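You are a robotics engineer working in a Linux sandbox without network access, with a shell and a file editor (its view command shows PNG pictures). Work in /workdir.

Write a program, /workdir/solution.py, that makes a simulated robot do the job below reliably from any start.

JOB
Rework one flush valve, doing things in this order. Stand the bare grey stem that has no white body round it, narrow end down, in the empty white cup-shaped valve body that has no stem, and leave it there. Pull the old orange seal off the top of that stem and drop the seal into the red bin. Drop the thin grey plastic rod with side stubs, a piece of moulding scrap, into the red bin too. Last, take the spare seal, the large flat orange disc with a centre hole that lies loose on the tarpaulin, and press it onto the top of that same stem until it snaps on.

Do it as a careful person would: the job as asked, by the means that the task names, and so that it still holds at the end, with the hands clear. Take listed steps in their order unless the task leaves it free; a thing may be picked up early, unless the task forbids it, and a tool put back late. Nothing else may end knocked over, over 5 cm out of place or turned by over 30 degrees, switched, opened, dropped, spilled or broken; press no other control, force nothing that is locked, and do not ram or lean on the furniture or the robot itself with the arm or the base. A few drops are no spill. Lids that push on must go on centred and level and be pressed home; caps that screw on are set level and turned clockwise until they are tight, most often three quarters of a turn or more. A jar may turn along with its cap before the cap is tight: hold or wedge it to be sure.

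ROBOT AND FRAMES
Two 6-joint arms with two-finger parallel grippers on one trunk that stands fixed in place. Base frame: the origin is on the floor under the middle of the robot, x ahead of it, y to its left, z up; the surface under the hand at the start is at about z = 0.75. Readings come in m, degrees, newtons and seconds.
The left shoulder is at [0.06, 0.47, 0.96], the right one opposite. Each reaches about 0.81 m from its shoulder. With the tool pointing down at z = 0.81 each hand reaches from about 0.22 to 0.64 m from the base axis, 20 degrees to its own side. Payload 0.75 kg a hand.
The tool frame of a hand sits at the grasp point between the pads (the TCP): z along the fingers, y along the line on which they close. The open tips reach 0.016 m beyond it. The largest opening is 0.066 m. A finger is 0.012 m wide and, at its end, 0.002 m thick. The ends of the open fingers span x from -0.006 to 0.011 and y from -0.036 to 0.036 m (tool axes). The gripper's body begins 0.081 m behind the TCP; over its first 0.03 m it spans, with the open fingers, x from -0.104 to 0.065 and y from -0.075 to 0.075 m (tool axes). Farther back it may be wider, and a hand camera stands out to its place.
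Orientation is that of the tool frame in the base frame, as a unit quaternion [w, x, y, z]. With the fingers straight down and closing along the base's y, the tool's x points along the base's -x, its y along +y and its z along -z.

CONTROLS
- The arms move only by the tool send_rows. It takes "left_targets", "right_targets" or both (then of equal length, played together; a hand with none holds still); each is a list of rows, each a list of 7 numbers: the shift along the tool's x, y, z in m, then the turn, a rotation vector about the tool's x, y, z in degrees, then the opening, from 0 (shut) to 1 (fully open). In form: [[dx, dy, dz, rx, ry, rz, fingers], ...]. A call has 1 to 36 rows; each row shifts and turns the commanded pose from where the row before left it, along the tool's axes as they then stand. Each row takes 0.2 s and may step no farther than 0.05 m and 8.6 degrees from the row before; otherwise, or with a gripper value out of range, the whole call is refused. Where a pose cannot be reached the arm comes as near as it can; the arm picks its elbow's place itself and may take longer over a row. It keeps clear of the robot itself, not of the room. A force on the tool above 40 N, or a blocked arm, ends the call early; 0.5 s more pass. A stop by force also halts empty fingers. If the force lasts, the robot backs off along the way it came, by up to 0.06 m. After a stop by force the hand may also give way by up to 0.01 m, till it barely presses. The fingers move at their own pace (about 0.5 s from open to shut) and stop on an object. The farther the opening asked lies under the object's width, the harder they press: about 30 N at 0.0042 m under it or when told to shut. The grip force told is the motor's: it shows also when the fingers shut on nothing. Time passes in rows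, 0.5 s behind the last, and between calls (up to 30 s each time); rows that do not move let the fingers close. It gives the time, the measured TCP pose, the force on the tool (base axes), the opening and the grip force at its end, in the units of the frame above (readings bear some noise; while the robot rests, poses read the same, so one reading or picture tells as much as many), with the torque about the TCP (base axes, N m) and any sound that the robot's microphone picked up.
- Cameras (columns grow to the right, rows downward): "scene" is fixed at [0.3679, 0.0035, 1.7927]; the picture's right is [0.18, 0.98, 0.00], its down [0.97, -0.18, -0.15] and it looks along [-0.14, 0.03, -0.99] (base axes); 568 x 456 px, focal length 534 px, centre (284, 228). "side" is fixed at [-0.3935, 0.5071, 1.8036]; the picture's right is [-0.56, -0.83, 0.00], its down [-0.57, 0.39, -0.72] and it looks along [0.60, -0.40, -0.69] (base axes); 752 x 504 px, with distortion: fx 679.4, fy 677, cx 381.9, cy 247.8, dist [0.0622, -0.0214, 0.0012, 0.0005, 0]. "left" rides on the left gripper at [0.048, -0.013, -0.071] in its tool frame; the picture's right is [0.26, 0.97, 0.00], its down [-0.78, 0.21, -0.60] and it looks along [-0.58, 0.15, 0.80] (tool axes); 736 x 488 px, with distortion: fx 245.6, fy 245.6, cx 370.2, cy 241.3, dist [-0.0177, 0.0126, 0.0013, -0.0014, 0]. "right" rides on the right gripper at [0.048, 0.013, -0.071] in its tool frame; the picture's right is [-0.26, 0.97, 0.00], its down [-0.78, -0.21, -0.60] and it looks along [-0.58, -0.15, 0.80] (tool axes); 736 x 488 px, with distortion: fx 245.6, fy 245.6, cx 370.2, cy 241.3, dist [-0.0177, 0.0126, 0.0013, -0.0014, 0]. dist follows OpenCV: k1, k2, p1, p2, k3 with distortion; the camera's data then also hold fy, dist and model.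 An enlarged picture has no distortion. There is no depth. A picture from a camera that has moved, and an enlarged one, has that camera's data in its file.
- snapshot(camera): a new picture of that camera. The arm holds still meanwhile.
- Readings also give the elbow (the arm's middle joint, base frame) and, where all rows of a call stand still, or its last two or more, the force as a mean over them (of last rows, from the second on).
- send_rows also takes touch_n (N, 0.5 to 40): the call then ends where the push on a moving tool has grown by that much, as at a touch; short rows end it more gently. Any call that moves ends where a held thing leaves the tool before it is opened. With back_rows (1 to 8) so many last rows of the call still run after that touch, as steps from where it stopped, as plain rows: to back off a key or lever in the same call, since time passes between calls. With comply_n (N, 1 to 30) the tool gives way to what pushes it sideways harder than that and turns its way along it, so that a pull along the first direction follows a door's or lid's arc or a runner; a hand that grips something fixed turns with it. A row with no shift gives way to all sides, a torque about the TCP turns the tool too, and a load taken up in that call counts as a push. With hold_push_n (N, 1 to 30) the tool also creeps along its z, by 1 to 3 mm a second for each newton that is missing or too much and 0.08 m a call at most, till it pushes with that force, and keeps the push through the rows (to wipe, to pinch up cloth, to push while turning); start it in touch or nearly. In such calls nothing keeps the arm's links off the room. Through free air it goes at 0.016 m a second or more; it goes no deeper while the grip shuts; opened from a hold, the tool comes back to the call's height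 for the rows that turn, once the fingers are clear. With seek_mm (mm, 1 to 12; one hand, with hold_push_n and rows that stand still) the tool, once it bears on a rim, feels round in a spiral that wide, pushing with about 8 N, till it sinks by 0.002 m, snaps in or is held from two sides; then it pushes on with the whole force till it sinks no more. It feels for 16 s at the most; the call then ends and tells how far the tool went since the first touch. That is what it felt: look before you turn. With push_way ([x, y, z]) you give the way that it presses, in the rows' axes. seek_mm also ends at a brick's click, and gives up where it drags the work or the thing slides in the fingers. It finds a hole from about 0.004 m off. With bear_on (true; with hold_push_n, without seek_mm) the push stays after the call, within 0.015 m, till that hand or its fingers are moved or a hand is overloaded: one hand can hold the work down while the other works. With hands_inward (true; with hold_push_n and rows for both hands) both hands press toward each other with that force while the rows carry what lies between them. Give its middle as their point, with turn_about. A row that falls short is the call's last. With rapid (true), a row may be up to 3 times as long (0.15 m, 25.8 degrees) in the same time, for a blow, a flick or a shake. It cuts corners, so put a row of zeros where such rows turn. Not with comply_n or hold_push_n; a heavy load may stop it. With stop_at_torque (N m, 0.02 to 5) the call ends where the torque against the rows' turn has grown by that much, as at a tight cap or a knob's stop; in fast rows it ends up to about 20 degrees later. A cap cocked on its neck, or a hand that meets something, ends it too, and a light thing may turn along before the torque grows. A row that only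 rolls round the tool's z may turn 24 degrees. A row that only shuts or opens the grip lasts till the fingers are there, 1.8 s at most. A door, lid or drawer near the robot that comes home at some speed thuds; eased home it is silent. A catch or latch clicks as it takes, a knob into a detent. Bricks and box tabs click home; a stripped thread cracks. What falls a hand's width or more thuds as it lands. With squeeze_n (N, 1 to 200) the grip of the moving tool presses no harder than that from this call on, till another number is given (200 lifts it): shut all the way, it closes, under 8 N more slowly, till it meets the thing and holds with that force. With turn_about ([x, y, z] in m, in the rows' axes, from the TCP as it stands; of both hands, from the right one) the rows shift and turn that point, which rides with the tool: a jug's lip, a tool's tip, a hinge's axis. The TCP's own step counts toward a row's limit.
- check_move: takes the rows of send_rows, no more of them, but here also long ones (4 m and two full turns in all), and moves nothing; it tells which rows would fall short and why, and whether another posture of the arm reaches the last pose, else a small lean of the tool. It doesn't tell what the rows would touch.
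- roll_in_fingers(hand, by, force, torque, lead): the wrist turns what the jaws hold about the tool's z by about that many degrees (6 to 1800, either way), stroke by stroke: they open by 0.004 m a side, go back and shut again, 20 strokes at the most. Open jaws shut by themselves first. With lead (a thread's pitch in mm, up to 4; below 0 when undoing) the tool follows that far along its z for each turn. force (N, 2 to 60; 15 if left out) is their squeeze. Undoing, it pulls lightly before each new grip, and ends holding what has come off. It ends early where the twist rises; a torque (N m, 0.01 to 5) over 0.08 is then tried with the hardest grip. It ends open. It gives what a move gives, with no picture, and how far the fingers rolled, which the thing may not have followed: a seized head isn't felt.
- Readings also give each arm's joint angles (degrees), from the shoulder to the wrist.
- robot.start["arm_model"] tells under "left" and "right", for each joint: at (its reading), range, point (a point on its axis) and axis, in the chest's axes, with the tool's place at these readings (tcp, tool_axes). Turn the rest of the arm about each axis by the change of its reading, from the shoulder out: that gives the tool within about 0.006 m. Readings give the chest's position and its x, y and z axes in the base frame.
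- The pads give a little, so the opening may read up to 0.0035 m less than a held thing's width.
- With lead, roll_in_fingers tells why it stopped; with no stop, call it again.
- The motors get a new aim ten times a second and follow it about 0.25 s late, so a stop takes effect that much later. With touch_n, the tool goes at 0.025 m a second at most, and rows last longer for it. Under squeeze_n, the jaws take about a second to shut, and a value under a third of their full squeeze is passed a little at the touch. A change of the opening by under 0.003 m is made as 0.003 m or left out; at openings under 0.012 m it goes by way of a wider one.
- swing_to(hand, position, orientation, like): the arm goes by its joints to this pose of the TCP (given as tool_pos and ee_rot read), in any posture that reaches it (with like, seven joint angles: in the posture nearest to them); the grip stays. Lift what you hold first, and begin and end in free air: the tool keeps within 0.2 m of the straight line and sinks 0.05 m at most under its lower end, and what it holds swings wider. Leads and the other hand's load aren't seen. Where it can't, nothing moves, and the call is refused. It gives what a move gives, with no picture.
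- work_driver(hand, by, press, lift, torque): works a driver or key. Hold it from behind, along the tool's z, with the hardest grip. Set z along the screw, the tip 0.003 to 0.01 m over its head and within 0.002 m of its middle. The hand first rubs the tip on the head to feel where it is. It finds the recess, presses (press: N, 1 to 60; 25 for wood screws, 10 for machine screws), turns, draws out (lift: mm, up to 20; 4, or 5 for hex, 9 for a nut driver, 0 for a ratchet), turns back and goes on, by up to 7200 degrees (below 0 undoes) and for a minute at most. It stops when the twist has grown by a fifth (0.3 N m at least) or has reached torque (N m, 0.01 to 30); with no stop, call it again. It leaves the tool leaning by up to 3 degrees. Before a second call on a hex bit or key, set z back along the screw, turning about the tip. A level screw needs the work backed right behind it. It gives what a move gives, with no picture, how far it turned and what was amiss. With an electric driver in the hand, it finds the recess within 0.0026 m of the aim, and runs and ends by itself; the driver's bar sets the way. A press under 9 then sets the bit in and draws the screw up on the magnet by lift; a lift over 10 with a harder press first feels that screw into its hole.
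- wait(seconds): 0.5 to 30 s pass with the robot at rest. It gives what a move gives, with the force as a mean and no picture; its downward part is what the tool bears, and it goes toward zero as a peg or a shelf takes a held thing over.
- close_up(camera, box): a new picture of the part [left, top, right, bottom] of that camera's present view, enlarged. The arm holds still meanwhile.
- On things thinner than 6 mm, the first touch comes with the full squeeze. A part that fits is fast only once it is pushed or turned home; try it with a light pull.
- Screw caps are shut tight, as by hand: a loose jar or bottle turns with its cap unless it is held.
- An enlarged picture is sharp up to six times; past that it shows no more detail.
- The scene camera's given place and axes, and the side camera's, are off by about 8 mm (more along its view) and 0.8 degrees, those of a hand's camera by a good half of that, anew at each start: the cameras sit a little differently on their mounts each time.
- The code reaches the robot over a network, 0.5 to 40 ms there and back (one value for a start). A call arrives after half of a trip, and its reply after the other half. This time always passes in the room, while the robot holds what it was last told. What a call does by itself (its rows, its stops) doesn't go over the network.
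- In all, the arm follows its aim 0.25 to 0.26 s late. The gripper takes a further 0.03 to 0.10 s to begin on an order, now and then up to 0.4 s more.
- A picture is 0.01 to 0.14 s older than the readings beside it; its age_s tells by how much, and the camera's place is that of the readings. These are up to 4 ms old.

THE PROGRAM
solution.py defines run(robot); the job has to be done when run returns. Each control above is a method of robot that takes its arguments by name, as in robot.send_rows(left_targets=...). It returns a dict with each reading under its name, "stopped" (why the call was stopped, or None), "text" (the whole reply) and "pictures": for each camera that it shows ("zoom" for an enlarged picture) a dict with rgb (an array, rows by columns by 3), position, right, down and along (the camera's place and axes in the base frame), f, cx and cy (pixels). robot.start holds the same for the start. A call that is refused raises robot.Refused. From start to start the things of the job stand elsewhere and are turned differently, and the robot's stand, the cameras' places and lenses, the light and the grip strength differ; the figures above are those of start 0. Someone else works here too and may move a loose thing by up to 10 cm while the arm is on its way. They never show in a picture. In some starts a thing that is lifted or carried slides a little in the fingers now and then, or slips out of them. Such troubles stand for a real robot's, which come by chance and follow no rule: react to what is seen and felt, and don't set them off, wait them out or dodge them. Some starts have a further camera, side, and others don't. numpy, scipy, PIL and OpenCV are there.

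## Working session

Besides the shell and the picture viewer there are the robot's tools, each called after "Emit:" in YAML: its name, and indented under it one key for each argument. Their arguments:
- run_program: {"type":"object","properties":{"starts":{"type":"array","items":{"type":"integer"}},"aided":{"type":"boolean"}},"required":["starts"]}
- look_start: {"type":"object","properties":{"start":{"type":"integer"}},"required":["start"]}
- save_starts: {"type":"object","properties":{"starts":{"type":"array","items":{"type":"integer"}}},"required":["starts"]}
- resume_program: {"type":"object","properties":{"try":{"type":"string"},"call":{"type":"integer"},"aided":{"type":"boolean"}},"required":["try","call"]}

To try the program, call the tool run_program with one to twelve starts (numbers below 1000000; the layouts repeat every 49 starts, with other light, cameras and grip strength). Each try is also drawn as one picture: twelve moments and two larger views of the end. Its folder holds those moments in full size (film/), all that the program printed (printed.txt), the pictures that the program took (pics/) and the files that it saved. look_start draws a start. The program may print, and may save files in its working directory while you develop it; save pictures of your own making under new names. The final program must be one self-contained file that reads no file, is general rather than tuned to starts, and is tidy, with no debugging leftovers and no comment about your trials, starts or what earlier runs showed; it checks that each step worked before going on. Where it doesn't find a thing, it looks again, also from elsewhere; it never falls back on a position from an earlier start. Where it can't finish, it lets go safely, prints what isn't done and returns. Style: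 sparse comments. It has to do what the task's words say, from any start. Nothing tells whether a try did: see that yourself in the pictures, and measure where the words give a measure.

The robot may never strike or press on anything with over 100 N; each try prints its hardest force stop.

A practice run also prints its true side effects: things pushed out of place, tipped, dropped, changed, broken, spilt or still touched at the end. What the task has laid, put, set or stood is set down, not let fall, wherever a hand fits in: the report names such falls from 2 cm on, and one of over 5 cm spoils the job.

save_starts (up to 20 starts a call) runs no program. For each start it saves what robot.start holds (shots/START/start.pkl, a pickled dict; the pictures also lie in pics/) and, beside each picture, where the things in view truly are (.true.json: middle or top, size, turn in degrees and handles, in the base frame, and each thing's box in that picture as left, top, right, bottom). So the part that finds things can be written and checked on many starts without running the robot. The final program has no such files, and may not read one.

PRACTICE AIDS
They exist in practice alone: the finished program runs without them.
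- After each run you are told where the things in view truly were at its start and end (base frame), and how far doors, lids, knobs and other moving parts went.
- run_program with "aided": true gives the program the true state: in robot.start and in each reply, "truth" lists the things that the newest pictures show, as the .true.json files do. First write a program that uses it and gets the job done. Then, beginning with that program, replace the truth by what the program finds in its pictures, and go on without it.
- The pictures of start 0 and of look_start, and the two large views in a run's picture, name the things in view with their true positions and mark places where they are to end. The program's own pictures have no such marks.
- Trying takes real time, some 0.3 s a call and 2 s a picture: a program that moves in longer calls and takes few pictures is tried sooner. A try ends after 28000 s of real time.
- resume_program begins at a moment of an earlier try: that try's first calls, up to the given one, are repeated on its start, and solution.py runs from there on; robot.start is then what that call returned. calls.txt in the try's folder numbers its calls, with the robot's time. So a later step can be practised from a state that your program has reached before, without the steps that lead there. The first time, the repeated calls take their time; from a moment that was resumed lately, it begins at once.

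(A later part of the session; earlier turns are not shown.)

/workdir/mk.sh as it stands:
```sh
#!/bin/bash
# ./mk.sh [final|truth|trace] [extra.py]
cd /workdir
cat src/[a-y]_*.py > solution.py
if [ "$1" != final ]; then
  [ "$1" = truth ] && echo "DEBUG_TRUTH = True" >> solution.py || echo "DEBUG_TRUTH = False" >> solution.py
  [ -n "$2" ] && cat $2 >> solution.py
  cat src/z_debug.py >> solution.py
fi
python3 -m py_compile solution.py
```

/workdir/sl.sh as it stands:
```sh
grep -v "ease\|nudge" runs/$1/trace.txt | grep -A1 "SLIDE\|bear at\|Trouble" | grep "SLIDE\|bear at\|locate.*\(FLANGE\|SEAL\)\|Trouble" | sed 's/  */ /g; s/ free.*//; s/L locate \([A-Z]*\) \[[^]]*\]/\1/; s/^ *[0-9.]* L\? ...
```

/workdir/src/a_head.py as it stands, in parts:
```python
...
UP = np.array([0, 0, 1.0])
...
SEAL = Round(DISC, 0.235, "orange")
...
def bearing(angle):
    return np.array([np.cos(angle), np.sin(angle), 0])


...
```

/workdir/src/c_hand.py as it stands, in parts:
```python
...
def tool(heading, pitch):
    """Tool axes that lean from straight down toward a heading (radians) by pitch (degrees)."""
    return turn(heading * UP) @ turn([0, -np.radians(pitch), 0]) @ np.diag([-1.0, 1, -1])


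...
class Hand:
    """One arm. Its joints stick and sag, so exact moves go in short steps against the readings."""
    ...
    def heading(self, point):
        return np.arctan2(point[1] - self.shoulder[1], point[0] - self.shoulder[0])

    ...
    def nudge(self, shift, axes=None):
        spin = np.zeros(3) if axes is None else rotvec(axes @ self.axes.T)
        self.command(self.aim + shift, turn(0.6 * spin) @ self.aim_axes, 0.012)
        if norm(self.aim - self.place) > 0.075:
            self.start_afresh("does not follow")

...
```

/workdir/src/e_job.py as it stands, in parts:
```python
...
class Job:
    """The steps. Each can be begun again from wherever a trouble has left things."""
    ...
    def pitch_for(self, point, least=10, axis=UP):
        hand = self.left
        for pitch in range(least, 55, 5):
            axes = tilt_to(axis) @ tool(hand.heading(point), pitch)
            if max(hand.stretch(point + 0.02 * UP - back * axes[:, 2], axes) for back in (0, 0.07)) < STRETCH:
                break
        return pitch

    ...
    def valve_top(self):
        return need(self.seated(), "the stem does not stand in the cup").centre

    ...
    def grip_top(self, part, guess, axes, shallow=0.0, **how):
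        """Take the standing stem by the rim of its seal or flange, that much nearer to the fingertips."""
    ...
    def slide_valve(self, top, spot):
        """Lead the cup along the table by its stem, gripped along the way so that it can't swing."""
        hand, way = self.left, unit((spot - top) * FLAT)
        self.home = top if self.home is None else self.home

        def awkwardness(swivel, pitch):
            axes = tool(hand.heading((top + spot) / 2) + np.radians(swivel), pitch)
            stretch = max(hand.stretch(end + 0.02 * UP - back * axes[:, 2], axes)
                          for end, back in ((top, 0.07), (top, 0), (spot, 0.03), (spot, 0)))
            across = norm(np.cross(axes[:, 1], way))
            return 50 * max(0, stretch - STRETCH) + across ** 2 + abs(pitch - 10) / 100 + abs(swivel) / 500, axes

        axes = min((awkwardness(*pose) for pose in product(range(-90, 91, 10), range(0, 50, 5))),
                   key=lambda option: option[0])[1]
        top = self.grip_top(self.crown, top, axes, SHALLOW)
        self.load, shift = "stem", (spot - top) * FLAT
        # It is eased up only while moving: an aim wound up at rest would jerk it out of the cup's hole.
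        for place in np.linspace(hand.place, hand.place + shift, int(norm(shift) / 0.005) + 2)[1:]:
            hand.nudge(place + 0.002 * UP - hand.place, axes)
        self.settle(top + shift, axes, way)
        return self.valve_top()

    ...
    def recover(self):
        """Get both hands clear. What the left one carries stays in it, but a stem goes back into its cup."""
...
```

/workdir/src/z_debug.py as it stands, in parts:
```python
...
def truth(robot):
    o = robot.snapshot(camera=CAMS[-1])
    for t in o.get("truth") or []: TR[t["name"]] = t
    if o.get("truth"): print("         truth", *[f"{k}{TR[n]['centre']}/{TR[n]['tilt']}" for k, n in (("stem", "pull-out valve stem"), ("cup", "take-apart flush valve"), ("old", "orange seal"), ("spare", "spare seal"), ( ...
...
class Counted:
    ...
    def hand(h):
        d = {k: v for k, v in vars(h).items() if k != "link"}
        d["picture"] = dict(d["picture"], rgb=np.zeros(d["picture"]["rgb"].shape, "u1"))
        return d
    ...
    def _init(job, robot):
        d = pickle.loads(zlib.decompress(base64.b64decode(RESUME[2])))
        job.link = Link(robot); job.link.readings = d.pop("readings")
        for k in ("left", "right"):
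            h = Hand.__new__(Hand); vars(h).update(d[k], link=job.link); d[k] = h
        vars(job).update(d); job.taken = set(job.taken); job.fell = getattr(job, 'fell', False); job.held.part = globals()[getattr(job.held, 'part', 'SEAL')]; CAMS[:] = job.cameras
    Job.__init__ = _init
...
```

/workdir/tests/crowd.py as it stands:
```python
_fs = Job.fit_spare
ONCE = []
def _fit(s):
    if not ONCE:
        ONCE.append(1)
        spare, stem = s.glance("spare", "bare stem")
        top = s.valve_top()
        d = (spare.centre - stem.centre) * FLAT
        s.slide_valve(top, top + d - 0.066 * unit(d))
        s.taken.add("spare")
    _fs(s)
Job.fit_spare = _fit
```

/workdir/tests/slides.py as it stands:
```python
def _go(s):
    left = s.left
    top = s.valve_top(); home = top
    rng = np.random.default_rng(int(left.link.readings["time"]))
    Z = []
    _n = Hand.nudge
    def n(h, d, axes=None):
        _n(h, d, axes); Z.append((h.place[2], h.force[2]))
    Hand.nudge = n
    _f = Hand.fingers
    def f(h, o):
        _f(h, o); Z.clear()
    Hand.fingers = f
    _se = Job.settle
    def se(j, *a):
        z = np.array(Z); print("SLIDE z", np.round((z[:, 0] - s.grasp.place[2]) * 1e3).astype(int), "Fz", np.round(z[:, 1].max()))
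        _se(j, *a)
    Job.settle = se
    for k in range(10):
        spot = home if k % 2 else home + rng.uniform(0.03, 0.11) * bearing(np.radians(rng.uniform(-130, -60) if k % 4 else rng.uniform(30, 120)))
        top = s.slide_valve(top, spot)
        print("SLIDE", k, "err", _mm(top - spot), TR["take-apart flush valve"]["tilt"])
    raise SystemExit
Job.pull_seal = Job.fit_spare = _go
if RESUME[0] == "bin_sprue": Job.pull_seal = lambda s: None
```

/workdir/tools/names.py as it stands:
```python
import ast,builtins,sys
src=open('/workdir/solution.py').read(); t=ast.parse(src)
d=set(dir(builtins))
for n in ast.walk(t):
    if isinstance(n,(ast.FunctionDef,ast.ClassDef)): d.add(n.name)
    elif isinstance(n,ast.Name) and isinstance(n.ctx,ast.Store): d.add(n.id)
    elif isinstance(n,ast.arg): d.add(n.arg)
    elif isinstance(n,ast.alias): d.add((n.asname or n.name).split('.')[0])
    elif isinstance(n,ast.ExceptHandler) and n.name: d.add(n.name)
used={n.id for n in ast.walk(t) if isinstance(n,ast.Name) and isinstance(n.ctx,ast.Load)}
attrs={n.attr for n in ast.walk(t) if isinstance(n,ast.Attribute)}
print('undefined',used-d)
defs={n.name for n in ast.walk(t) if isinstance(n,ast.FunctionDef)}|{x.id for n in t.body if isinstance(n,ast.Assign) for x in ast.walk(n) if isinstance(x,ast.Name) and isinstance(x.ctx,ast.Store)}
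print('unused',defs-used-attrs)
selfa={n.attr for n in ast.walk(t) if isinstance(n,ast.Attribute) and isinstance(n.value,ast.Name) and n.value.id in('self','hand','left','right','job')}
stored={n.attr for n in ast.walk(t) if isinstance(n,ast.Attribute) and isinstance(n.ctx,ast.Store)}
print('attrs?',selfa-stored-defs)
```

Emit:
resume_program:
  try: "045_start1134"
  call: 99
  aided: true

```text
start 1134: the program ran to its end; ended at 518 s after 634 calls; force stops 0; side effects: none; picture: runs/060_start1134/film.png
truly, at the start (base frame, m): pull-out valve stem middle [0.43, 0.08, 0.869], turned -90.0 degrees; take-apart flush valve middle [0.35, 0.22, 0.809], turned -90.0 degrees; orange seal middle [0.43, 0.08, 0.985], turned -90.0 degrees; reject bin middle [0.32, -0.17, 0.812], turned 0.0 degrees; plastic sprue middle [0.24, 0.099, 0.753], turned 4.0 degrees; spare seal middle [0.5, 0.2, 0.752], turned -90.0 degrees; rubber washer middle [0.527, -0.113, 0.79], turned 25.0 degrees; rubber washer middle [0.507, -0.136, 0.778], turned 122.0 degrees; rubber washer middle [0.514, -0.142, 0.778], turned 87.0 degrees; rubber washer middle [0.538, -0.104, 0.789], turned 144.0 degrees; rubber washer middle [0.521, -0.152, 0.779], turned 82.0 degrees; rubber washer middle [0.527, -0.16, 0.779], turned -179.0 degrees; rubber washer middle [0.536, -0.173, 0.778], turned -121.0 degrees; rubber washer middle [0.589, -0.134, 0.806], turned -51.0 degrees; rubber washer middle [0.562, -0.139, 0.774], turned -118.0 degrees; rubber washer middle [0.548, -0.183, 0.776], turned -64.0 degrees
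truly, at the end (base frame, m): pull-out valve stem middle [0.349, 0.216, 0.869], turned -84.0 degrees; take-apart flush valve middle [0.35, 0.216, 0.809], turned -95.0 degrees; orange seal middle [0.349, 0.216, 0.985], turned -84.0 degrees; reject bin middle [0.32, -0.17, 0.812], turned 0.0 degrees; plastic sprue middle [0.24, 0.099, 0.753], turned 4.0 degrees; spare seal middle [0.5, 0.2, 0.752], turned -90.0 degrees; valve base middle [0.547, -0.347, 0.784], turned 131.0 degrees
truly, parts that move: valve stem slides from 0 (shut) to -32 (open) mm: 1.5 at the start, 0.4 to 1.5 on the way, 1.5 at the end
SystemExit
```

```bash
cd /workdir && bash sl.sh 060_start1134 | sed 's/ d \[[^]]*\]//'; cat runs/045_start1154/state_bin_sprue.txt tests/slides.py > /tmp/x.py; ./mk.sh truth /tmp/x.py
```

```text
SLIDE z [0 0 0 0 2 2 2 2 2 2 3 2 2 2 2 3 3 3 2 3 2 1] Fz 6.0 |  bear at [-0.3 1.7 0.6] | SEAL n [-0.3 0.4] fit 0.94 | SLIDE 0 err [ 1. -0.9 0.9] 0
SLIDE z [0 0 2 2 1 2 1 3 2 2 2 1 2 3 2 2 3 2 3 2 1 2] Fz -2.0 |  bear at [ 0.5 -1.6 -0.7] | SEAL n [-0.1 0.5] fit 0.89 | SLIDE 1 err [ 0.6 -1.8 -0.1] 0
SLIDE z [0 0 0 1 1 2 3 2 2 2] Fz -2.0 |  bear at [ 1.6 -1.7 -0.1] | SEAL n [-0.1 0.2] fit 0.97 | SLIDE 2 err [ 0.6 -1.8 0.1] 0
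SLIDE z [0 0 0 0 0 1 0 1 3 1] Fz 11.0 |  bear at [-0.1 1.8 0.2] | SEAL n [-0.2 0.3] fit 0.94 | SLIDE 3 err [ 1.7 -0.1 -0.1] 0
SLIDE z [0 0 0 0 0 1 1 2 2 3 2 2 2] Fz 12.0 |  bear at [0.6 0.4 0.5] | SEAL n [0. 0.4] fit 0.93 | SLIDE 4 err [ 1.8 -2.1 0.6] 0
SLIDE z [0 0 2 2 2 3 2 2 2 2 3 1 2] Fz -3.0 |  bear at [ 1.8 -1.5 -0.6] | SEAL n [-0.2 0.4] fit 0.95 | SLIDE 5 err [ 2.8 -3.4 0.1] 0
SLIDE z [0 0 2 2 1 3 2 2 3 3] Fz 0.0 |  bear at [ 1.4 -2.6 -0.2] | SEAL n [0.3 0.7] fit 0.92 | SLIDE 6 err [ 0.5 -5.6 -0.3] 0
SLIDE z [0 0 0 0 0 0 0 1 2 2 2] Fz 12.0 |  bear at [1.1 0.6 0.4] | SEAL n [-0.2 0.5] fit 0.98 | SLIDE 7 err [ 1.8 -1.9 -0.2] 0
SLIDE z [0 0 0 1 1 1 2 2 2 3 2 1 2 2 2 3 2 2 1 1 2 3] Fz 3.0 |  bear at [ 2.8 -0.8 0.7] | SEAL n [-0.1 0. ] fit 0.96 | SLIDE 8 err [ 4.7 -4.3 0.7] 0
SLIDE z [0 0 0 0 0 0 0 2 2 2 1 3 3 1 2 2 3 2 1 2 3 2] Fz 8.0 |  bear at [ 0.3 -0.2 -0.1] | SEAL n [-0.7 0.3] fit 0.93 | SLIDE 9 err [ 2. -1.5 0.1] 0
```

Emit:
resume_program:
  try: "045_start1154"
  call: 362
  aided: true

```text
start 1154: the program ran to its end; ended at 804 s after 695 calls; force stops 0; side effects: none; picture: runs/061_start1154/film.png
truly, at the start (base frame, m): pull-out valve stem middle [0.53, 0.08, 0.869], turned -90.0 degrees; take-apart flush valve middle [0.45, 0.22, 0.809], turned -90.0 degrees; orange seal middle [0.53, 0.08, 0.985], turned -90.0 degrees; reject bin middle [0.42, -0.17, 0.812], turned 0.0 degrees; plastic sprue middle [0.3, 0.031, 0.753], turned 150.0 degrees; spare seal middle [0.6, 0.2, 0.752], turned -90.0 degrees
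truly, at the end (base frame, m): pull-out valve stem middle [0.45, 0.222, 0.869], turned -81.0 degrees; take-apart flush valve middle [0.45, 0.222, 0.809], turned -93.0 degrees; orange seal middle [0.408, -0.146, 0.756], turned -102.0 degrees; reject bin middle [0.42, -0.17, 0.812], turned 0.0 degrees; plastic sprue middle [0.385, -0.197, 0.757], turned -30.0 degrees; spare seal middle [0.6, 0.2, 0.752], turned -90.0 degrees
truly, parts that move: valve stem slides from 0 (shut) to -32 (open) mm: 1.5 at the start, 0.4 to 1.5 on the way, 1.5 at the end
SystemExit
```

```bash
cd /workdir && bash sl.sh 061_start1154 | sed 's/ d \[[^]]*\]//'; cat runs/045_start1128/state_bin_sprue.txt tests/crowd.py > /tmp/x.py; ./mk.sh truth /tmp/x.py
```

```text
SLIDE z [0 0 0 0 2 2 3 2 1] Fz 5.0 |  bear at [-1. -0.2 0.5] | FLANGE n [-0.2 1.5] fit 0.47 | SLIDE 0 err [ 5.1 -2.5 0.9] 0
SLIDE z [0 1 2 2 2 2 3 1 2] Fz -2.0 |  bear at [ 1.1 -1.1 0.1] | FLANGE n [-0.2 0.9] fit 0.52 | SLIDE 1 err [ 0.7 -2.6 0.4] 0
SLIDE z [1 1 2 4 3 2 0 2 2 3 3] Fz 2.0 |  bear at [ 0.2 -1.7 -0.1] | FLANGE n [-0.4 0.8] fit 0.51 | SLIDE 2 err [-0.3 -2.4 0.2] 0
SLIDE z [2 3 1 1 2 3 2 2 1 2 2 2] Fz 3.0 |  bear at [ 1.8 -1.3 -0.5] | FLANGE n [0.2 0.6] fit 0.59 | SLIDE 3 err [ 3.6 -2.1 0.8] 0
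SLIDE z [0 0 0 2 2 1 0 0 0 0 0 3 3] Fz 9.0 |  bear at [ 0.4 -0.8 0. ] | FLANGE n [-0.3 0.2] fit 0.56 | SLIDE 4 err [ 7.1 -0.4 1.5] 0
SLIDE z [0 0 0 0 0 0 0 0 0 2 3 3] Fz 6.0 |  bear at [ 1.6 -0.2 -0. ] | FLANGE n [0.3 1.2] fit 0.58 | SLIDE 5 err [-0.2 -1.2 1.5] 0
SLIDE z [0 0 2 4 1 3 2 2 2 2 2 3 2 3 2 3 2] Fz 1.0 |  bear at [ 0.5 -1. -0.3] | FLANGE n [0.1 1.4] fit 0.46 | SLIDE 6 err [ 1.4 -2.4 -0.1] 0
SLIDE z [0 0 0 0 0 0 1 0 0 1 1 0 0 1 2 3 1] Fz 14.0 |  bear at [ 1.3 -0.9 0.7] | FLANGE n [-1.4 0.5] fit 0.48 | SLIDE 7 err [ 9.5 -4.2 1. ] 0
SLIDE z [0 0 0 0 0 0 0 0 0 1 2 0 3 3 3 3 6 6 6] Fz 10.0 |  bear at [ 1.4 -0.2 0.1] | FLANGE n [-0. 0.7] fit 0.56 | SLIDE 8 err [ 9.4 -1.9 1.9] 0
SLIDE z [0 0 0 0 0 0 1 3 3 3 3 2 1 0 1 1 2 2 3] Fz 4.0 |  bear at [ 2.1 -1.1 -0.1] | FLANGE n [0.4 0.4] fit 0.61 | SLIDE 9 err [-0.8 1.2 1.3] 0
```

Emit:
resume_program:
  try: "045_start1128"
  call: 338
  aided: true

```text
start 1128: the program ran to its end; ended at 623 s after 458 calls; force stops 0; side effects: none; picture: runs/062_start1128/film.png
truly, at the start (base frame, m): pull-out valve stem middle [0.43, 0.13, 0.869], turned -90.0 degrees; take-apart flush valve middle [0.35, 0.27, 0.809], turned -90.0 degrees; orange seal middle [0.43, 0.13, 0.985], turned -90.0 degrees; reject bin middle [0.32, -0.12, 0.812], turned 0.0 degrees; plastic sprue middle [0.249, 0.179, 0.753], turned 6.0 degrees; spare seal middle [0.5, 0.25, 0.752], turned -90.0 degrees
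truly, at the end (base frame, m): pull-out valve stem middle [0.35, 0.277, 0.869], turned -83.0 degrees; take-apart flush valve middle [0.351, 0.276, 0.809], turned -94.0 degrees; orange seal middle [0.319, -0.079, 0.756], turned -106.0 degrees; reject bin middle [0.32, -0.12, 0.813], turned 0.0 degrees; plastic sprue middle [0.319, -0.077, 0.761], turned 109.0 degrees; spare seal middle [0.35, 0.277, 0.985], turned -101.0 degrees; finished flush valve middle [0.428, 0.677, 0.809], turned -170.0 degrees; valve stem middle [0.423, 0.671, 0.807], slid to 0.0015 (shut 0.0, open -0.032)
truly, parts that move: valve stem slides from 0 (shut) to -32 (open) mm: 1.5 at the start, 0.4 to 1.5 on the way, 1.5 at the end
Trouble: the valve had to be slid away from the spare first.
Done.
Done.
```

```bash
cd /workdir && python3 - <<'E'
from tools.ed import *
sub(J,"hand.nudge(place + 0.002 * UP - hand.place, axes)","hand.nudge(place + 0.0015 * UP - hand.place, axes)")
sub(Z,"job.held.part = globals()[getattr(job.held, 'part', 'SEAL')]; ","job.held and setattr(job.held, 'part', globals()[getattr(job.held, 'part', 'SEAL')]); ")
E
cat > tests/inserts.py <<'E'
_ins = Job.insert
OFF = [0]
def ins(s, rim):
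    OFF[0] += 1
    _ins(s, rim + 0.009 * bearing(OFF[0] * 1.3))
Job.insert = ins
def _go(s):
    for k in range(4):
        top = s.valve_top()
        s.grip_top(SEAL, top, tool(s.left.heading(top), s.pitch_for(top)))
        s.load = "stem"
        s.recover()
        print("INSERT", k)
    raise SystemExit
Job.pull_seal = _go
_bd = Hand.bear_down
def bd(h, *a, **k):
    r = _bd(h, *a, **k); truth(h.link.robot); return r
Hand.bear_down = bd
E
grep -h "== prepare" runs/045_start1154/trace.txt; cat runs/045_start1154/state_prepare.txt tests/inserts.py > /tmp/x.py; ./mk.sh truth /tmp/x.py
```

```text
== prepare done at call 10, 13 s
```

Emit:
resume_program:
  try: "045_start1154"
  call: 10
  aided: true

```text
start 1154: the program ran to its end; ended at 439 s after 605 calls; force stops 0; side effects: none; picture: runs/063_start1154/film.png
truly, at the start (base frame, m): pull-out valve stem middle [0.53, 0.08, 0.869], turned -90.0 degrees; take-apart flush valve middle [0.45, 0.22, 0.809], turned -90.0 degrees; orange seal middle [0.53, 0.08, 0.985], turned -90.0 degrees; reject bin middle [0.42, -0.17, 0.812], turned 0.0 degrees; plastic sprue middle [0.3, 0.031, 0.753], turned 150.0 degrees; spare seal middle [0.6, 0.2, 0.752], turned -90.0 degrees
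truly, at the end (base frame, m): pull-out valve stem middle [0.414, 0.237, 0.869], turned -80.0 degrees; take-apart flush valve middle [0.415, 0.237, 0.809], turned -93.0 degrees; orange seal middle [0.414, 0.237, 0.985], turned -80.0 degrees; reject bin middle [0.42, -0.17, 0.812], turned 0.0 degrees; plastic sprue middle [0.3, 0.031, 0.753], turned 150.0 degrees; spare seal middle [0.6, 0.2, 0.752], turned -90.0 degrees
truly, parts that move: valve stem slides from 0 (shut) to -32 (open) mm: 1.5 at the start, 1.5 to 1.5 on the way, 1.5 at the end
SystemExit
```

```bash
cd /workdir && grep -v "ease\|nudge" runs/063_start1154/trace.txt | sed 's/  */ /g; s/ old\[.*//; s/ n \[.*fit/ fit/; s/ free.*F/ F/; s/ off.*//' | cut -c1-100 | grep "truth\|INSERT\|Trouble\|CUP\|thud\|bear\|glance" | uniq | head -70
```

```text
 13.4 L glance stem[0.5195 0.0823 0.985 ] cup[0.4379 0.2246 0.868 ]
 16.1 L locate CUP [0.4527 0.219 0.8635] d [14.8 -5.5 -4.5] fit 1.00
 18.6 L locate CUP [0.4532 0.2208 0.8659] d [0.5 1.7 2.5] fit 1.00
 47.1 L locate CUP [0.4558 0.2243 0.862 ] d [ 2.6 3.5 -3.9] fit 0.78
 truth stem[0.459, 0.232, 0.88]/0 cup[0.461, 0.235, 0.811]/18
 67.3 L bear at [ 3.9 -2.9 11.4] F [ 2.7 -2.9 22.2]
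 73.1 L locate CUP NONE [0.4556 0.2294 0.8659]
 truth stem[0.458, 0.231, 0.88]/0 cup[0.461, 0.234, 0.811]/17
 84.8 L bear at [ 2.3 -1.8 11.3] F [-0.6 -0.7 25.5]
 91.5 L locate CUP [0.4492 0.2169 0.8672] d [ -6.3 -12.5 1.3] fit 0.28
 truth stem[0.447, 0.221, 0.869]/1 cup[0.445, 0.223, 0.809]/0
 101.8 L bear at [ 2.9 -2.4 0.9] F [ 6.4 -5.3 15.1]
 truth stem[0.445, 0.222, 0.869]/0 cup[0.445, 0.223, 0.809]/0
 117.4 L locate CUP [0.4502 0.2242 0.8675] d [1.2 0.8 1. ] fit 0.62
 truth stem[0.445, 0.222, 0.869]/0 cup[0.445, 0.223, 0.809]/0
 118.5 L locate CUP [0.4489 0.2259 0.8675] d [-0.1 1.7 0.8] fit 0.54
 truth stem[0.445, 0.222, 0.869]/0 cup[0.445, 0.223, 0.809]/0
 truth stem[0.446, 0.222, 1.021]/1 cup[0.441, 0.225, 0.809]/0
 144.3 L glance cup[0.4283 0.2293 0.868 ]
 147.3 L locate CUP [0.4478 0.2247 0.8658] d [19.5 -4.5 -2.2] fit 0.96
 truth stem[0.435, 0.229, 0.879]/1 cup[0.43, 0.232, 0.811]/12
 164.7 L bear at [ 0.9 -0.9 11. ] F [ 5.7 -4.4 18.6]
 169.1 L locate CUP [0.4464 0.2251 0.8674] d [ 6.3 -4.3 1.6] fit 0.41
 truth stem[0.44, 0.224, 0.869]/2 cup[0.438, 0.225, 0.809]/0
 176.8 L bear at [ 0.2 -0.5 1.1] F [ 9.6 -5.8 13.2]
 truth stem[0.437, 0.225, 0.869]/0 cup[0.438, 0.225, 0.809]/0
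 195.4 L locate CUP [0.4432 0.2265 0.8688] d [2.3 0.6 1.4] fit 0.56
 truth stem[0.437, 0.225, 0.869]/0 cup[0.438, 0.225, 0.809]/0
INSERT 0
 196.5 L locate CUP [0.4405 0.2263 0.8676] d [0.8 1.1 2.9] fit 0.55
 truth stem[0.437, 0.225, 0.869]/0 cup[0.438, 0.225, 0.809]/0
 truth stem[0.438, 0.224, 1.022]/1 cup[0.431, 0.227, 0.809]/0
 222.4 L glance cup[0.4189 0.2322 0.868 ]
 225.5 L locate CUP [0.4381 0.2277 0.8665] d [19.3 -4.4 -1.5] fit 0.96
 truth stem[0.427, 0.222, 0.879]/2 cup[0.421, 0.221, 0.811]/12
 241.8 L bear at [ 1.8 -1. 10.1] F [11.1 -7.4 22.5]
 245.7 L locate CUP [0.4383 0.2278 0.8673] d [6.7 6.3 0.8] fit 0.40
 truth stem[0.433, 0.227, 0.869]/1 cup[0.431, 0.228, 0.809]/0
 252.5 L bear at [ 0.9 -1. 0.9] F [11.9 -7.4 16.3]
 truth stem[0.431, 0.228, 0.869]/0 cup[0.431, 0.228, 0.809]/0
 274.6 L locate CUP [0.4352 0.23 0.8684] d [0.5 1. 1. ] fit 0.53
 truth stem[0.431, 0.228, 0.869]/0 cup[0.431, 0.228, 0.809]/0
INSERT 1
 275.6 L locate CUP [0.4347 0.2303 0.8684] d [0.1 1.3 1.5] fit 0.51
 truth stem[0.431, 0.228, 0.869]/0 cup[0.431, 0.228, 0.809]/0
 truth stem[0.434, 0.228, 1.022]/1 cup[0.426, 0.231, 0.809]/0
 302.2 L glance cup[0.4138 0.2358 0.868 ]
 305.0 L locate CUP [0.4334 0.2311 0.8663] d [19.6 -4.7 -1.7] fit 0.96
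 truth stem[0.432, 0.223, 0.879]/2 cup[0.43, 0.221, 0.811]/10
 321.0 L bear at [ 2.2 -1.2 10.4] F [10.6 -5.6 19.3]
 324.0 L locate CUP [0.4301 0.2294 0.8672] d [-7.5 6.2 0.9] fit 0.53
 truth stem[0.425, 0.229, 0.869]/2 cup[0.421, 0.23, 0.809]/0
 334.6 L bear at [ 1.1 -1. 0.7] F [ 6.4 -4.8 14.2]
 truth stem[0.422, 0.23, 0.869]/0 cup[0.421, 0.23, 0.809]/0
 363.9 L locate CUP [0.4267 0.2317 0.8683] d [0.6 0.3 1. ] fit 0.57
 truth stem[0.422, 0.23, 0.869]/0 cup[0.421, 0.23, 0.809]/0
INSERT 2
 364.9 L locate CUP [0.4259 0.232 0.8684] d [-0.2 0.5 2.9] fit 0.54
 truth stem[0.422, 0.23, 0.869]/0 cup[0.421, 0.23, 0.809]/0
 truth stem[0.425, 0.23, 1.021]/1 cup[0.418, 0.233, 0.809]/0
 392.4 L glance cup[0.4056 0.2376 0.868 ]
 395.2 L locate CUP [0.4253 0.2335 0.8668] d [19.7 -4.2 -1.2] fit 0.97
 truth stem[0.429, 0.235, 0.879]/2 cup[0.431, 0.24, 0.811]/14
 410.9 L bear at [ 2.3 -2.1 10.3] F [ 9.6 -7.1 21. ]
 413.1 L locate CUP [0.4226 0.2349 0.8678] d [-11.5 -0.5 1. ] fit 0.57
 truth stem[0.417, 0.236, 0.869]/2 cup[0.415, 0.236, 0.809]/0
 423.6 L bear at [ 1.3 -0.4 0.5] F [10. -5.8 15.6]
 truth stem[0.414, 0.237, 0.869]/0 cup[0.415, 0.237, 0.809]/0
 438.6 L locate CUP [0.4197 0.2382 0.8684] d [ 1.3 -0.3 0.8] fit 0.55
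 truth stem[0.414, 0.237, 0.869]/0 cup[0.415, 0.237, 0.809]/0
```

```bash
cd /workdir && ./mk.sh trace && python3 tools/names.py && cp -r src old/src_064
```

```text
undefined {'RESUME'}
unused {'__getattr__'}
attrs? set()
```

Emit:
run_program:
  starts: [1192,1199,1203,1182,1183,1210,1186,1187,1188,1190,1193,1194]

```text
start 1192: the program ran to its end; ended at 625 s after 785 calls; force stops 0; side effects: none; picture: runs/064_start1192/film.png
truly, at the start (base frame, m): pull-out valve stem middle [0.53, 0.08, 0.869], turned -90.0 degrees; take-apart flush valve middle [0.45, 0.22, 0.809], turned -90.0 degrees; orange seal middle [0.53, 0.08, 0.985], turned -90.0 degrees; reject bin middle [0.42, -0.17, 0.812], turned 0.0 degrees; plastic sprue middle [0.394, 0.119, 0.753], turned -121.0 degrees
truly, at the end (base frame, m): pull-out valve stem middle [0.454, 0.218, 0.869], turned -84.0 degrees; take-apart flush valve middle [0.454, 0.217, 0.809], turned -96.0 degrees; orange seal middle [0.397, -0.123, 0.756], turned -105.0 degrees; reject bin middle [0.42, -0.17, 0.813], turned 0.0 degrees; plastic sprue middle [0.411, -0.15, 0.761], turned -57.0 degrees; spare seal middle [0.454, 0.218, 0.985], turned -100.0 degrees; finished flush valve middle [0.528, 0.627, 0.809], turned -170.0 degrees; valve stem middle [0.523, 0.621, 0.807], slid to 0.0015 (shut 0.0, open -0.032)
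truly, parts that move: valve stem slides from 0 (shut) to -32 (open) mm: 1.5 at the start, 0.4 to 1.5 on the way, 1.5 at the end
Done.
Done.

start 1199: the program ran to its end; ended at 776 s after 848 calls; force stops 0; side effects: spare seal on the floor; spare seal was dropped, not set down; picture: runs/064_start1199/film.png
truly, at the start (base frame, m): pull-out valve stem middle [0.53, 0.08, 0.869], turned -90.0 degrees; take-apart flush valve middle [0.45, 0.22, 0.809], turned -90.0 degrees; orange seal middle [0.53, 0.08, 0.985], turned -90.0 degrees; reject bin middle [0.42, -0.17, 0.812], turned 0.0 degrees; plastic sprue middle [0.297, 0.027, 0.753], turned 70.0 degrees
truly, at the end (base frame, m): pull-out valve stem middle [0.447, 0.219, 0.869], turned -85.0 degrees; take-apart flush valve middle [0.447, 0.219, 0.809], turned -96.0 degrees; orange seal middle [0.416, -0.144, 0.756], turned -104.0 degrees; reject bin middle [0.42, -0.17, 0.812], turned 0.0 degrees; plastic sprue middle [0.458, -0.204, 0.757], turned -95.0 degrees; finished flush valve middle [0.528, 0.627, 0.809], turned -170.0 degrees; valve stem middle [0.523, 0.621, 0.807], slid to 0.0015 (shut 0.0, open -0.032)
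truly, parts that move: valve stem slides from 0 (shut) to -32 (open) mm: 1.5 at the start, -2.3 to 1.5 on the way, 1.5 at the end
Trouble: the left arm was stopped: stopped in row 4 (left hand): the held thing left the tool; the commanded pose is now the measured one.
Trouble: the left arm was stopped: stopped in row 2 (left hand): the held thing left the tool; the commanded pose is now the measured one.
Trouble: the spare can't be found.
Trouble: the spare can't be found.
Trouble: the spare can't be found.
Trouble: the spare can't be found.
Trouble: the spare can't be found.
Trouble: the spare can't be found.
Trouble: the spare can't be found.
Trouble: the spare can't be found.
Trouble: the spare can't be found.
Trouble: the spare can't be found.
Not done: pressing the spare seal on.
Not done: pressing the spare seal on.

start 1203: the program ran to its end; ended at 553 s after 632 calls; force stops 0; side effects: none; picture: runs/064_start1203/film.png
truly, at the start (base frame, m): pull-out valve stem middle [0.53, 0.08, 0.869], turned -90.0 degrees; take-apart flush valve middle [0.45, 0.22, 0.809], turned -90.0 degrees; orange seal middle [0.53, 0.08, 0.985], turned -90.0 degrees; reject bin middle [0.42, -0.17, 0.812], turned 0.0 degrees; plastic sprue middle [0.3, 0.031, 0.753], turned 150.0 degrees
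truly, at the end (base frame, m): pull-out valve stem middle [0.456, 0.223, 0.869], turned -82.0 degrees; take-apart flush valve middle [0.455, 0.223, 0.809], turned -93.0 degrees; orange seal middle [0.439, -0.171, 0.756], turned -100.0 degrees; reject bin middle [0.42, -0.17, 0.812], turned 0.0 degrees; plastic sprue middle [0.432, -0.175, 0.761], turned -60.0 degrees; spare seal middle [0.456, 0.223, 0.985], turned -103.0 degrees; finished flush valve middle [0.528, 0.627, 0.809], turned -170.0 degrees; valve stem middle [0.523, 0.621, 0.807], slid to 0.0015 (shut 0.0, open -0.032)
truly, parts that move: valve stem slides from 0 (shut) to -32 (open) mm: 1.5 at the start, 0.4 to 1.5 on the way, 1.5 at the end
Done.
Done.

start 1182: the program ran to its end; ended at 505 s after 616 calls; force stops 0; side effects: none; picture: runs/064_start1182/film.png
truly, at the start (base frame, m): pull-out valve stem middle [0.43, 0.08, 0.869], turned -90.0 degrees; take-apart flush valve middle [0.35, 0.22, 0.809], turned -90.0 degrees; orange seal middle [0.43, 0.08, 0.985], turned -90.0 degrees; reject bin middle [0.32, -0.17, 0.812], turned 0.0 degrees; plastic sprue middle [0.343, 0.084, 0.753], turned 146.0 degrees; rubber washer middle [0.527, -0.113, 0.79], turned 25.0 degrees; rubber washer middle [0.507, -0.136, 0.778], turned 122.0 degrees; rubber washer middle [0.514, -0.142, 0.778], turned 87.0 degrees; rubber washer middle [0.538, -0.104, 0.789], turned 144.0 degrees; rubber washer middle [0.521, -0.152, 0.779], turned 82.0 degrees; rubber washer middle [0.527, -0.16, 0.779], turned -179.0 degrees; rubber washer middle [0.536, -0.173, 0.778], turned -121.0 degrees; rubber washer middle [0.589, -0.134, 0.806], turned -51.0 degrees; spare seal middle [0.5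, 0.2, 0.752], turned -90.0 degrees; rubber washer middle [0.548, -0.183, 0.776], turned -64.0 degrees; rubber washer middle [0.562, -0.139, 0.774], turned -118.0 degrees
truly, at the end (base frame, m): pull-out valve stem middle [0.357, 0.231, 0.869], turned -82.0 degrees; take-apart flush valve middle [0.357, 0.231, 0.809], turned -94.0 degrees; orange seal middle [0.306, -0.143, 0.756], turned -107.0 degrees; reject bin middle [0.32, -0.17, 0.812], turned 0.0 degrees; plastic sprue middle [0.303, -0.146, 0.761], turned 108.0 degrees; spare seal middle [0.357, 0.231, 0.985], turned -171.0 degrees; finished flush valve middle [0.428, 0.627, 0.809], turned -170.0 degrees; valve stem middle [0.423, 0.621, 0.807], slid to 0.0015 (shut 0.0, open -0.032); rubber washer middle [0.43, 0.744, 0.87], turned -111.0 degrees; valve base middle [0.433, 0.743, 0.872], turned -111.0 degrees; valve base middle [0.482, 0.698, 0.837], turned -170.0 degrees; rubber washer middle [0.48, 0.695, 0.836], turned -170.0 degrees; valve base middle [0.547, -0.347, 0.784], turned 131.0 degrees; rubber washer middle [0.541, 0.607, 0.789], turned 146.0 degrees; valve base middle [0.539, 0.604, 0.789], turned 146.0 degrees
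truly, parts that move: valve stem slides from 0 (shut) to -32 (open) mm: 1.5 at the start, 0.4 to 1.5 on the way, 1.5 at the end
Trouble: the cup is not where it was.
Trouble: the cup is not where it was.
Trouble: the cup is not where it was.
Trouble: the cup is not where it was.
Trouble: the cup is not where it was.
Trouble: the cup is not where it was.
Done.
Done.

start 1183: the program ran to its end; ended at 406 s after 495 calls; force stops 0; side effects: none; picture: runs/064_start1183/film.png
truly, at the start (base frame, m): pull-out valve stem middle [0.43, 0.08, 0.869], turned -90.0 degrees; take-apart flush valve middle [0.35, 0.22, 0.809], turned -90.0 degrees; orange seal middle [0.43, 0.08, 0.985], turned -90.0 degrees; reject bin middle [0.32, -0.17, 0.812], turned 0.0 degrees; plastic sprue middle [0.24, 0.099, 0.753], turned 4.0 degrees; rubber washer middle [0.527, -0.113, 0.79], turned 25.0 degrees; rubber washer middle [0.507, -0.136, 0.778], turned 122.0 degrees; rubber washer middle [0.514, -0.142, 0.778], turned 87.0 degrees; rubber washer middle [0.538, -0.104, 0.789], turned 144.0 degrees; spare seal middle [0.5, 0.2, 0.752], turned -90.0 degrees; rubber washer middle [0.521, -0.152, 0.779], turned 82.0 degrees; rubber washer middle [0.527, -0.16, 0.779], turned -179.0 degrees; rubber washer middle [0.536, -0.173, 0.778], turned -121.0 degrees; rubber washer middle [0.589, -0.134, 0.806], turned -51.0 degrees; rubber washer middle [0.562, -0.139, 0.774], turned -118.0 degrees; rubber washer middle [0.548, -0.183, 0.776], turned -64.0 degrees
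truly, at the end (base frame, m): pull-out valve stem middle [0.34, 0.218, 0.869], turned -87.0 degrees; take-apart flush valve middle [0.341, 0.218, 0.809], turned -93.0 degrees; orange seal middle [0.322, -0.115, 0.756], turned -112.0 degrees; reject bin middle [0.32, -0.17, 0.812], turned 0.0 degrees; plastic sprue middle [0.327, -0.113, 0.761], turned 124.0 degrees; spare seal middle [0.34, 0.218, 0.985], turned -100.0 degrees; finished flush valve middle [0.428, 0.627, 0.809], turned -170.0 degrees; valve stem middle [0.423, 0.621, 0.807], slid to 0.0015 (shut 0.0, open -0.032); valve base middle [0.482, 0.698, 0.837], turned -170.0 degrees; valve base middle [0.547, -0.347, 0.784], turned 131.0 degrees
truly, parts that move: valve stem slides from 0 (shut) to -32 (open) mm: 1.5 at the start, 0.4 to 1.5 on the way, 1.5 at the end
Done.
Done.

start 1210: the program ran to its end; ended at 417 s after 480 calls; force stops 0; side effects: none; picture: runs/064_start1210/film.png
truly, at the start (base frame, m): pull-out valve stem middle [0.43, 0.08, 0.869], turned -90.0 degrees; take-apart flush valve middle [0.35, 0.22, 0.809], turned -90.0 degrees; orange seal middle [0.43, 0.08, 0.985], turned -90.0 degrees; reject bin middle [0.32, -0.17, 0.812], turned 0.0 degrees; plastic sprue middle [0.256, 0.123, 0.753], turned -89.0 degrees; rubber washer middle [0.527, -0.113, 0.79], turned 25.0 degrees; rubber washer middle [0.507, -0.136, 0.778], turned 122.0 degrees; rubber washer middle [0.514, -0.142, 0.778], turned 87.0 degrees; rubber washer middle [0.538, -0.105, 0.789], turned 144.0 degrees; rubber washer middle [0.521, -0.152, 0.779], turned 82.0 degrees; rubber washer middle [0.527, -0.161, 0.779], turned -179.0 degrees; rubber washer middle [0.536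, -0.173, 0.778], turned -121.0 degrees; rubber washer middle [0.589, -0.134, 0.806], turned -51.0 degrees; rubber washer middle [0.562, -0.139, 0.774], turned -118.0 degrees; rubber washer middle [0.548, -0.183, 0.776], turned -64.0 degrees; rubber washer middle [0.562, -0.101, 0.753], turned -99.0 degrees
truly, at the end (base frame, m): pull-out valve stem middle [0.35, 0.224, 0.869], turned -84.0 degrees; take-apart flush valve middle [0.35, 0.223, 0.809], turned -95.0 degrees; orange seal middle [0.299, -0.127, 0.756], turned -110.0 degrees; reject bin middle [0.32, -0.17, 0.812], turned 0.0 degrees; plastic sprue middle [0.296, -0.123, 0.761], turned -71.0 degrees; spare seal middle [0.35, 0.224, 0.985], turned -161.0 degrees; finished flush valve middle [0.428, 0.627, 0.809], turned -170.0 degrees; valve stem middle [0.423, 0.621, 0.807], slid to 0.0015 (shut 0.0, open -0.032); rubber washer middle [0.43, 0.744, 0.87], turned -111.0 degrees; valve base middle [0.433, 0.742, 0.872], turned -111.0 degrees; valve base middle [0.482, 0.697, 0.837], turned -170.0 degrees; valve base middle [0.547, -0.347, 0.784], turned 131.0 degrees
truly, parts that move: valve stem slides from 0 (shut) to -32 (open) mm: 1.5 at the start, 0.4 to 1.5 on the way, 1.5 at the end
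Trouble: the stem is not where it was.
Done.
Done.

start 1186: the program ran to its end; ended at 495 s after 597 calls; force stops 0; side effects: none; picture: runs/064_start1186/film.png
truly, at the start (base frame, m): pull-out valve stem middle [0.48, 0.13, 0.869], turned -90.0 degrees; take-apart flush valve middle [0.4, 0.27, 0.809], turned -90.0 degrees; orange seal middle [0.48, 0.13, 0.985], turned -90.0 degrees; reject bin middle [0.37, -0.12, 0.812], turned 0.0 degrees; plastic sprue middle [0.341, 0.186, 0.753], turned 13.0 degrees; spare seal middle [0.55, 0.25, 0.752], turned -90.0 degrees
truly, at the end (base frame, m): pull-out valve stem middle [0.405, 0.275, 0.869], turned -79.0 degrees; take-apart flush valve middle [0.405, 0.275, 0.809], turned -91.0 degrees; orange seal middle [0.344, -0.101, 0.756], turned -93.0 degrees; reject bin middle [0.37, -0.12, 0.812], turned 0.0 degrees; plastic sprue middle [0.299, -0.111, 0.757], turned 89.0 degrees; spare seal middle [0.405, 0.275, 0.985], turned -70.0 degrees; finished flush valve middle [0.478, 0.677, 0.809], turned -170.0 degrees; valve stem middle [0.473, 0.671, 0.807], slid to 0.0015 (shut 0.0, open -0.032)
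truly, parts that move: valve stem slides from 0 (shut) to -32 (open) mm: 1.5 at the start, 0.4 to 1.5 on the way, 1.5 at the end
Done.
Done.

start 1187: the program ran to its end; ended at 391 s after 458 calls; force stops 0; side effects: none; picture: runs/064_start1187/film.png
truly, at the start (base frame, m): pull-out valve stem middle [0.43, 0.08, 0.869], turned -90.0 degrees; take-apart flush valve middle [0.35, 0.22, 0.809], turned -90.0 degrees; orange seal middle [0.43, 0.08, 0.985], turned -90.0 degrees; reject bin middle [0.32, -0.17, 0.812], turned 0.0 degrees; plastic sprue middle [0.363, 0.109, 0.753], turned -80.0 degrees; rubber washer middle [0.527, -0.113, 0.79], turned 25.0 degrees; rubber washer middle [0.507, -0.136, 0.778], turned 122.0 degrees; rubber washer middle [0.538, -0.104, 0.789], turned 144.0 degrees; spare seal middle [0.5, 0.2, 0.752], turned -90.0 degrees; rubber washer middle [0.514, -0.142, 0.778], turned 87.0 degrees; rubber washer middle [0.521, -0.152, 0.779], turned 82.0 degrees; rubber washer middle [0.527, -0.16, 0.779], turned -179.0 degrees; rubber washer middle [0.536, -0.173, 0.778], turned -121.0 degrees; rubber washer middle [0.589, -0.134, 0.806], turned -51.0 degrees; rubber washer middle [0.562, -0.139, 0.774], turned -118.0 degrees; rubber washer middle [0.548, -0.183, 0.776], turned -64.0 degrees
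truly, at the end (base frame, m): pull-out valve stem middle [0.352, 0.222, 0.869], turned -84.0 degrees; take-apart flush valve middle [0.351, 0.222, 0.809], turned -95.0 degrees; orange seal middle [0.321, -0.157, 0.756], turned -107.0 degrees; reject bin middle [0.32, -0.17, 0.812], turned 0.0 degrees; plastic sprue middle [0.393, -0.152, 0.757], turned -80.0 degrees; spare seal middle [0.352, 0.222, 0.985], turned 177.0 degrees; finished flush valve middle [0.428, 0.627, 0.809], turned -170.0 degrees; valve stem middle [0.423, 0.621, 0.807], slid to 0.0015 (shut 0.0, open -0.032); rubber washer middle [0.43, 0.744, 0.87], turned -111.0 degrees; valve base middle [0.433, 0.743, 0.872], turned -111.0 degrees; valve base middle [0.547, -0.347, 0.784], turned 131.0 degrees
truly, parts that move: valve stem slides from 0 (shut) to -32 (open) mm: 1.5 at the start, 0.4 to 1.5 on the way, 1.5 at the end
Done.
Done.

start 1188: the program ran to its end; ended at 375 s after 397 calls; force stops 0; side effects: none; picture: runs/064_start1188/film.png
truly, at the start (base frame, m): pull-out valve stem middle [0.48, 0.03, 0.869], turned -90.0 degrees; take-apart flush valve middle [0.4, 0.17, 0.809], turned -90.0 degrees; orange seal middle [0.48, 0.03, 0.985], turned -90.0 degrees; reject bin middle [0.37, -0.22, 0.812], turned 0.0 degrees; plastic sprue middle [0.264, 0.009, 0.753], turned 133.0 degrees; spare seal middle [0.55, 0.15, 0.752], turned -90.0 degrees; rubber washer middle [0.557, -0.186, 0.778], turned 122.0 degrees; rubber washer middle [0.577, -0.163, 0.79], turned 25.0 degrees; rubber washer middle [0.564, -0.192, 0.778], turned 87.0 degrees; rubber washer middle [0.588, -0.155, 0.789], turned 144.0 degrees; rubber washer middle [0.571, -0.202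, 0.779], turned 82.0 degrees; rubber washer middle [0.577, -0.211, 0.779], turned -179.0 degrees
truly, at the end (base frame, m): pull-out valve stem middle [0.398, 0.178, 0.869], turned -86.0 degrees; take-apart flush valve middle [0.398, 0.177, 0.809], turned -90.0 degrees; orange seal middle [0.402, -0.251, 0.756], turned -109.0 degrees; reject bin middle [0.37, -0.22, 0.812], turned 0.0 degrees; plastic sprue middle [0.439, -0.257, 0.757], turned -103.0 degrees; spare seal middle [0.398, 0.178, 0.985], turned -102.0 degrees; finished flush valve middle [0.478, 0.577, 0.809], turned -170.0 degrees; valve stem middle [0.473, 0.571, 0.807], slid to 0.0015 (shut 0.0, open -0.032); rubber washer middle [0.48, 0.694, 0.87], turned -111.0 degrees; valve base middle [0.483, 0.692, 0.872], turned -111.0 degrees; valve base middle [0.532, 0.647, 0.837], turned -170.0 degrees; rubber washer middle [0.53, 0.644, 0.836], turned -170.0 degrees; valve stem middle [0.398, 0.735, 0.827], slid to -0.0023 (shut 0.0, open -0.032); finished flush valve middle [0.408, 0.73, 0.832], turned -111.0 degrees
truly, parts that move: valve stem slides from 0 (shut) to -32 (open) mm: 1.5 at the start, -2.3 to 1.5 on the way, -2.3 at the end
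Trouble: there is no room to take the spare.
Done.
Done.

start 1190: the program ran to its end; ended at 393 s after 456 calls; force stops 0; side effects: none; picture: runs/064_start1190/film.png
truly, at the start (base frame, m): pull-out valve stem middle [0.43, 0.13, 0.869], turned -90.0 degrees; take-apart flush valve middle [0.35, 0.27, 0.809], turned -90.0 degrees; orange seal middle [0.43, 0.13, 0.985], turned -90.0 degrees; reject bin middle [0.32, -0.12, 0.812], turned 0.0 degrees; plastic sprue middle [0.259, 0.163, 0.753], turned 50.0 degrees; rubber washer middle [0.507, -0.086, 0.778], turned 122.0 degrees; rubber washer middle [0.527, -0.063, 0.79], turned 25.0 degrees; rubber washer middle [0.514, -0.092, 0.778], turned 87.0 degrees; rubber washer middle [0.538, -0.055, 0.789], turned 144.0 degrees; rubber washer middle [0.521, -0.102, 0.779], turned 82.0 degrees; rubber washer middle [0.527, -0.111, 0.779], turned -179.0 degrees; rubber washer middle [0.536, -0.123, 0.778], turned -121.0 degrees; rubber washer middle [0.589, -0.084, 0.806], turned -51.0 degrees; rubber washer middle [0.548, -0.133, 0.776], turned -64.0 degrees; rubber washer middle [0.562, -0.089, 0.774], turned -118.0 degrees; rubber washer middle [0.562, -0.051, 0.753], turned -99.0 degrees
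truly, at the end (base frame, m): pull-out valve stem middle [0.35, 0.273, 0.869], turned -82.0 degrees; take-apart flush valve middle [0.35, 0.274, 0.809], turned -93.0 degrees; orange seal middle [0.288, -0.086, 0.756], turned -107.0 degrees; reject bin middle [0.32, -0.12, 0.812], turned 0.0 degrees; plastic sprue middle [0.269, -0.107, 0.761], turned 110.0 degrees; spare seal middle [0.35, 0.273, 0.985], turned -144.0 degrees; finished flush valve middle [0.428, 0.677, 0.809], turned -170.0 degrees; valve stem middle [0.423, 0.671, 0.807], slid to 0.0015 (shut 0.0, open -0.032)
truly, parts that move: valve stem slides from 0 (shut) to -32 (open) mm: 1.5 at the start, 0.4 to 1.5 on the way, 1.5 at the end
Done.
Done.

start 1193: the program ran to its end; ended at 370 s after 410 calls; force stops 0; side effects: none; picture: runs/064_start1193/film.png
truly, at the start (base frame, m): pull-out valve stem middle [0.48, 0.03, 0.869], turned -90.0 degrees; take-apart flush valve middle [0.4, 0.17, 0.809], turned -90.0 degrees; orange seal middle [0.48, 0.03, 0.985], turned -90.0 degrees; reject bin middle [0.37, -0.22, 0.812], turned 0.0 degrees; plastic sprue middle [0.318, 0.011, 0.753], turned 14.0 degrees; rubber washer middle [0.577, -0.163, 0.79], turned 25.0 degrees; rubber washer middle [0.557, -0.186, 0.778], turned 122.0 degrees; rubber washer middle [0.588, -0.155, 0.789], turned 144.0 degrees; rubber washer middle [0.564, -0.192, 0.778], turned 87.0 degrees; spare seal middle [0.55, 0.15, 0.752], turned -90.0 degrees; rubber washer middle [0.571, -0.202, 0.779], turned 82.0 degrees
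truly, at the end (base frame, m): pull-out valve stem middle [0.403, 0.178, 0.869], turned -86.0 degrees; take-apart flush valve middle [0.403, 0.177, 0.809], turned -91.0 degrees; orange seal middle [0.38, -0.237, 0.756], turned -110.0 degrees; reject bin middle [0.37, -0.22, 0.812], turned 0.0 degrees; plastic sprue middle [0.402, -0.266, 0.761], turned -35.0 degrees; spare seal middle [0.403, 0.178, 0.985], turned -95.0 degrees; finished flush valve middle [0.478, 0.577, 0.809], turned -170.0 degrees; valve stem middle [0.473, 0.571, 0.807], slid to 0.0015 (shut 0.0, open -0.032); rubber washer middle [0.48, 0.694, 0.87], turned -111.0 degrees; valve base middle [0.483, 0.692, 0.872], turned -111.0 degrees; valve base middle [0.532, 0.647, 0.837], turned -170.0 degrees; rubber washer middle [0.53, 0.644, 0.836], turned -170.0 degrees; valve stem middle [0.398, 0.735, 0.827], slid to -0.0023 (shut 0.0, open -0.032); finished flush valve middle [0.408, 0.73, 0.832], turned -111.0 degrees
truly, parts that move: valve stem slides from 0 (shut) to -32 (open) mm: 1.5 at the start, -2.3 to 1.5 on the way, -2.3 at the end
Done.
Done.

start 1194: the program ran to its end; ended at 383 s after 444 calls; force stops 0; side effects: none; picture: runs/064_start1194/film.png
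truly, at the start (base frame, m): pull-out valve stem middle [0.43, 0.08, 0.869], turned -90.0 degrees; take-apart flush valve middle [0.35, 0.22, 0.809], turned -90.0 degrees; orange seal middle [0.43, 0.08, 0.985], turned -90.0 degrees; reject bin middle [0.32, -0.17, 0.812], turned 0.0 degrees; plastic sprue middle [0.257, 0.072, 0.753], turned -4.0 degrees; rubber washer middle [0.527, -0.113, 0.79], turned 25.0 degrees; rubber washer middle [0.507, -0.136, 0.778], turned 122.0 degrees; rubber washer middle [0.538, -0.104, 0.789], turned 144.0 degrees; rubber washer middle [0.514, -0.142, 0.778], turned 87.0 degrees; rubber washer middle [0.521, -0.152, 0.779], turned 82.0 degrees; rubber washer middle [0.527, -0.16, 0.779], turned -179.0 degrees; rubber washer middle [0.536, -0.173, 0.778], turned -121.0 degrees; rubber washer middle [0.589, -0.134, 0.806], turned -51.0 degrees; rubber washer middle [0.562, -0.139, 0.774], turned -118.0 degrees; rubber washer middle [0.548, -0.183, 0.776], turned -64.0 degrees; spare seal middle [0.5, 0.2, 0.752], turned -90.0 degrees
truly, at the end (base frame, m): pull-out valve stem middle [0.348, 0.223, 0.869], turned -85.0 degrees; take-apart flush valve middle [0.348, 0.222, 0.809], turned -96.0 degrees; orange seal middle [0.311, -0.147, 0.756], turned -109.0 degrees; reject bin middle [0.32, -0.17, 0.812], turned 0.0 degrees; plastic sprue middle [0.311, -0.158, 0.761], turned 112.0 degrees; spare seal middle [0.348, 0.223, 0.985], turned -159.0 degrees; finished flush valve middle [0.428, 0.627, 0.809], turned -170.0 degrees; valve stem middle [0.423, 0.621, 0.807], slid to 0.0015 (shut 0.0, open -0.032); rubber washer middle [0.43, 0.744, 0.87], turned -111.0 degrees; valve base middle [0.433, 0.743, 0.872], turned -111.0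 degrees; valve base middle [0.482, 0.698, 0.837], turned -170.0 degrees; valve base middle [0.547, -0.347, 0.784], turned 131.0 degrees
truly, parts that move: valve stem slides from 0 (shut) to -32 (open) mm: 1.5 at the start, 0.4 to 1.5 on the way, 1.5 at the end
Done.
Done.
```

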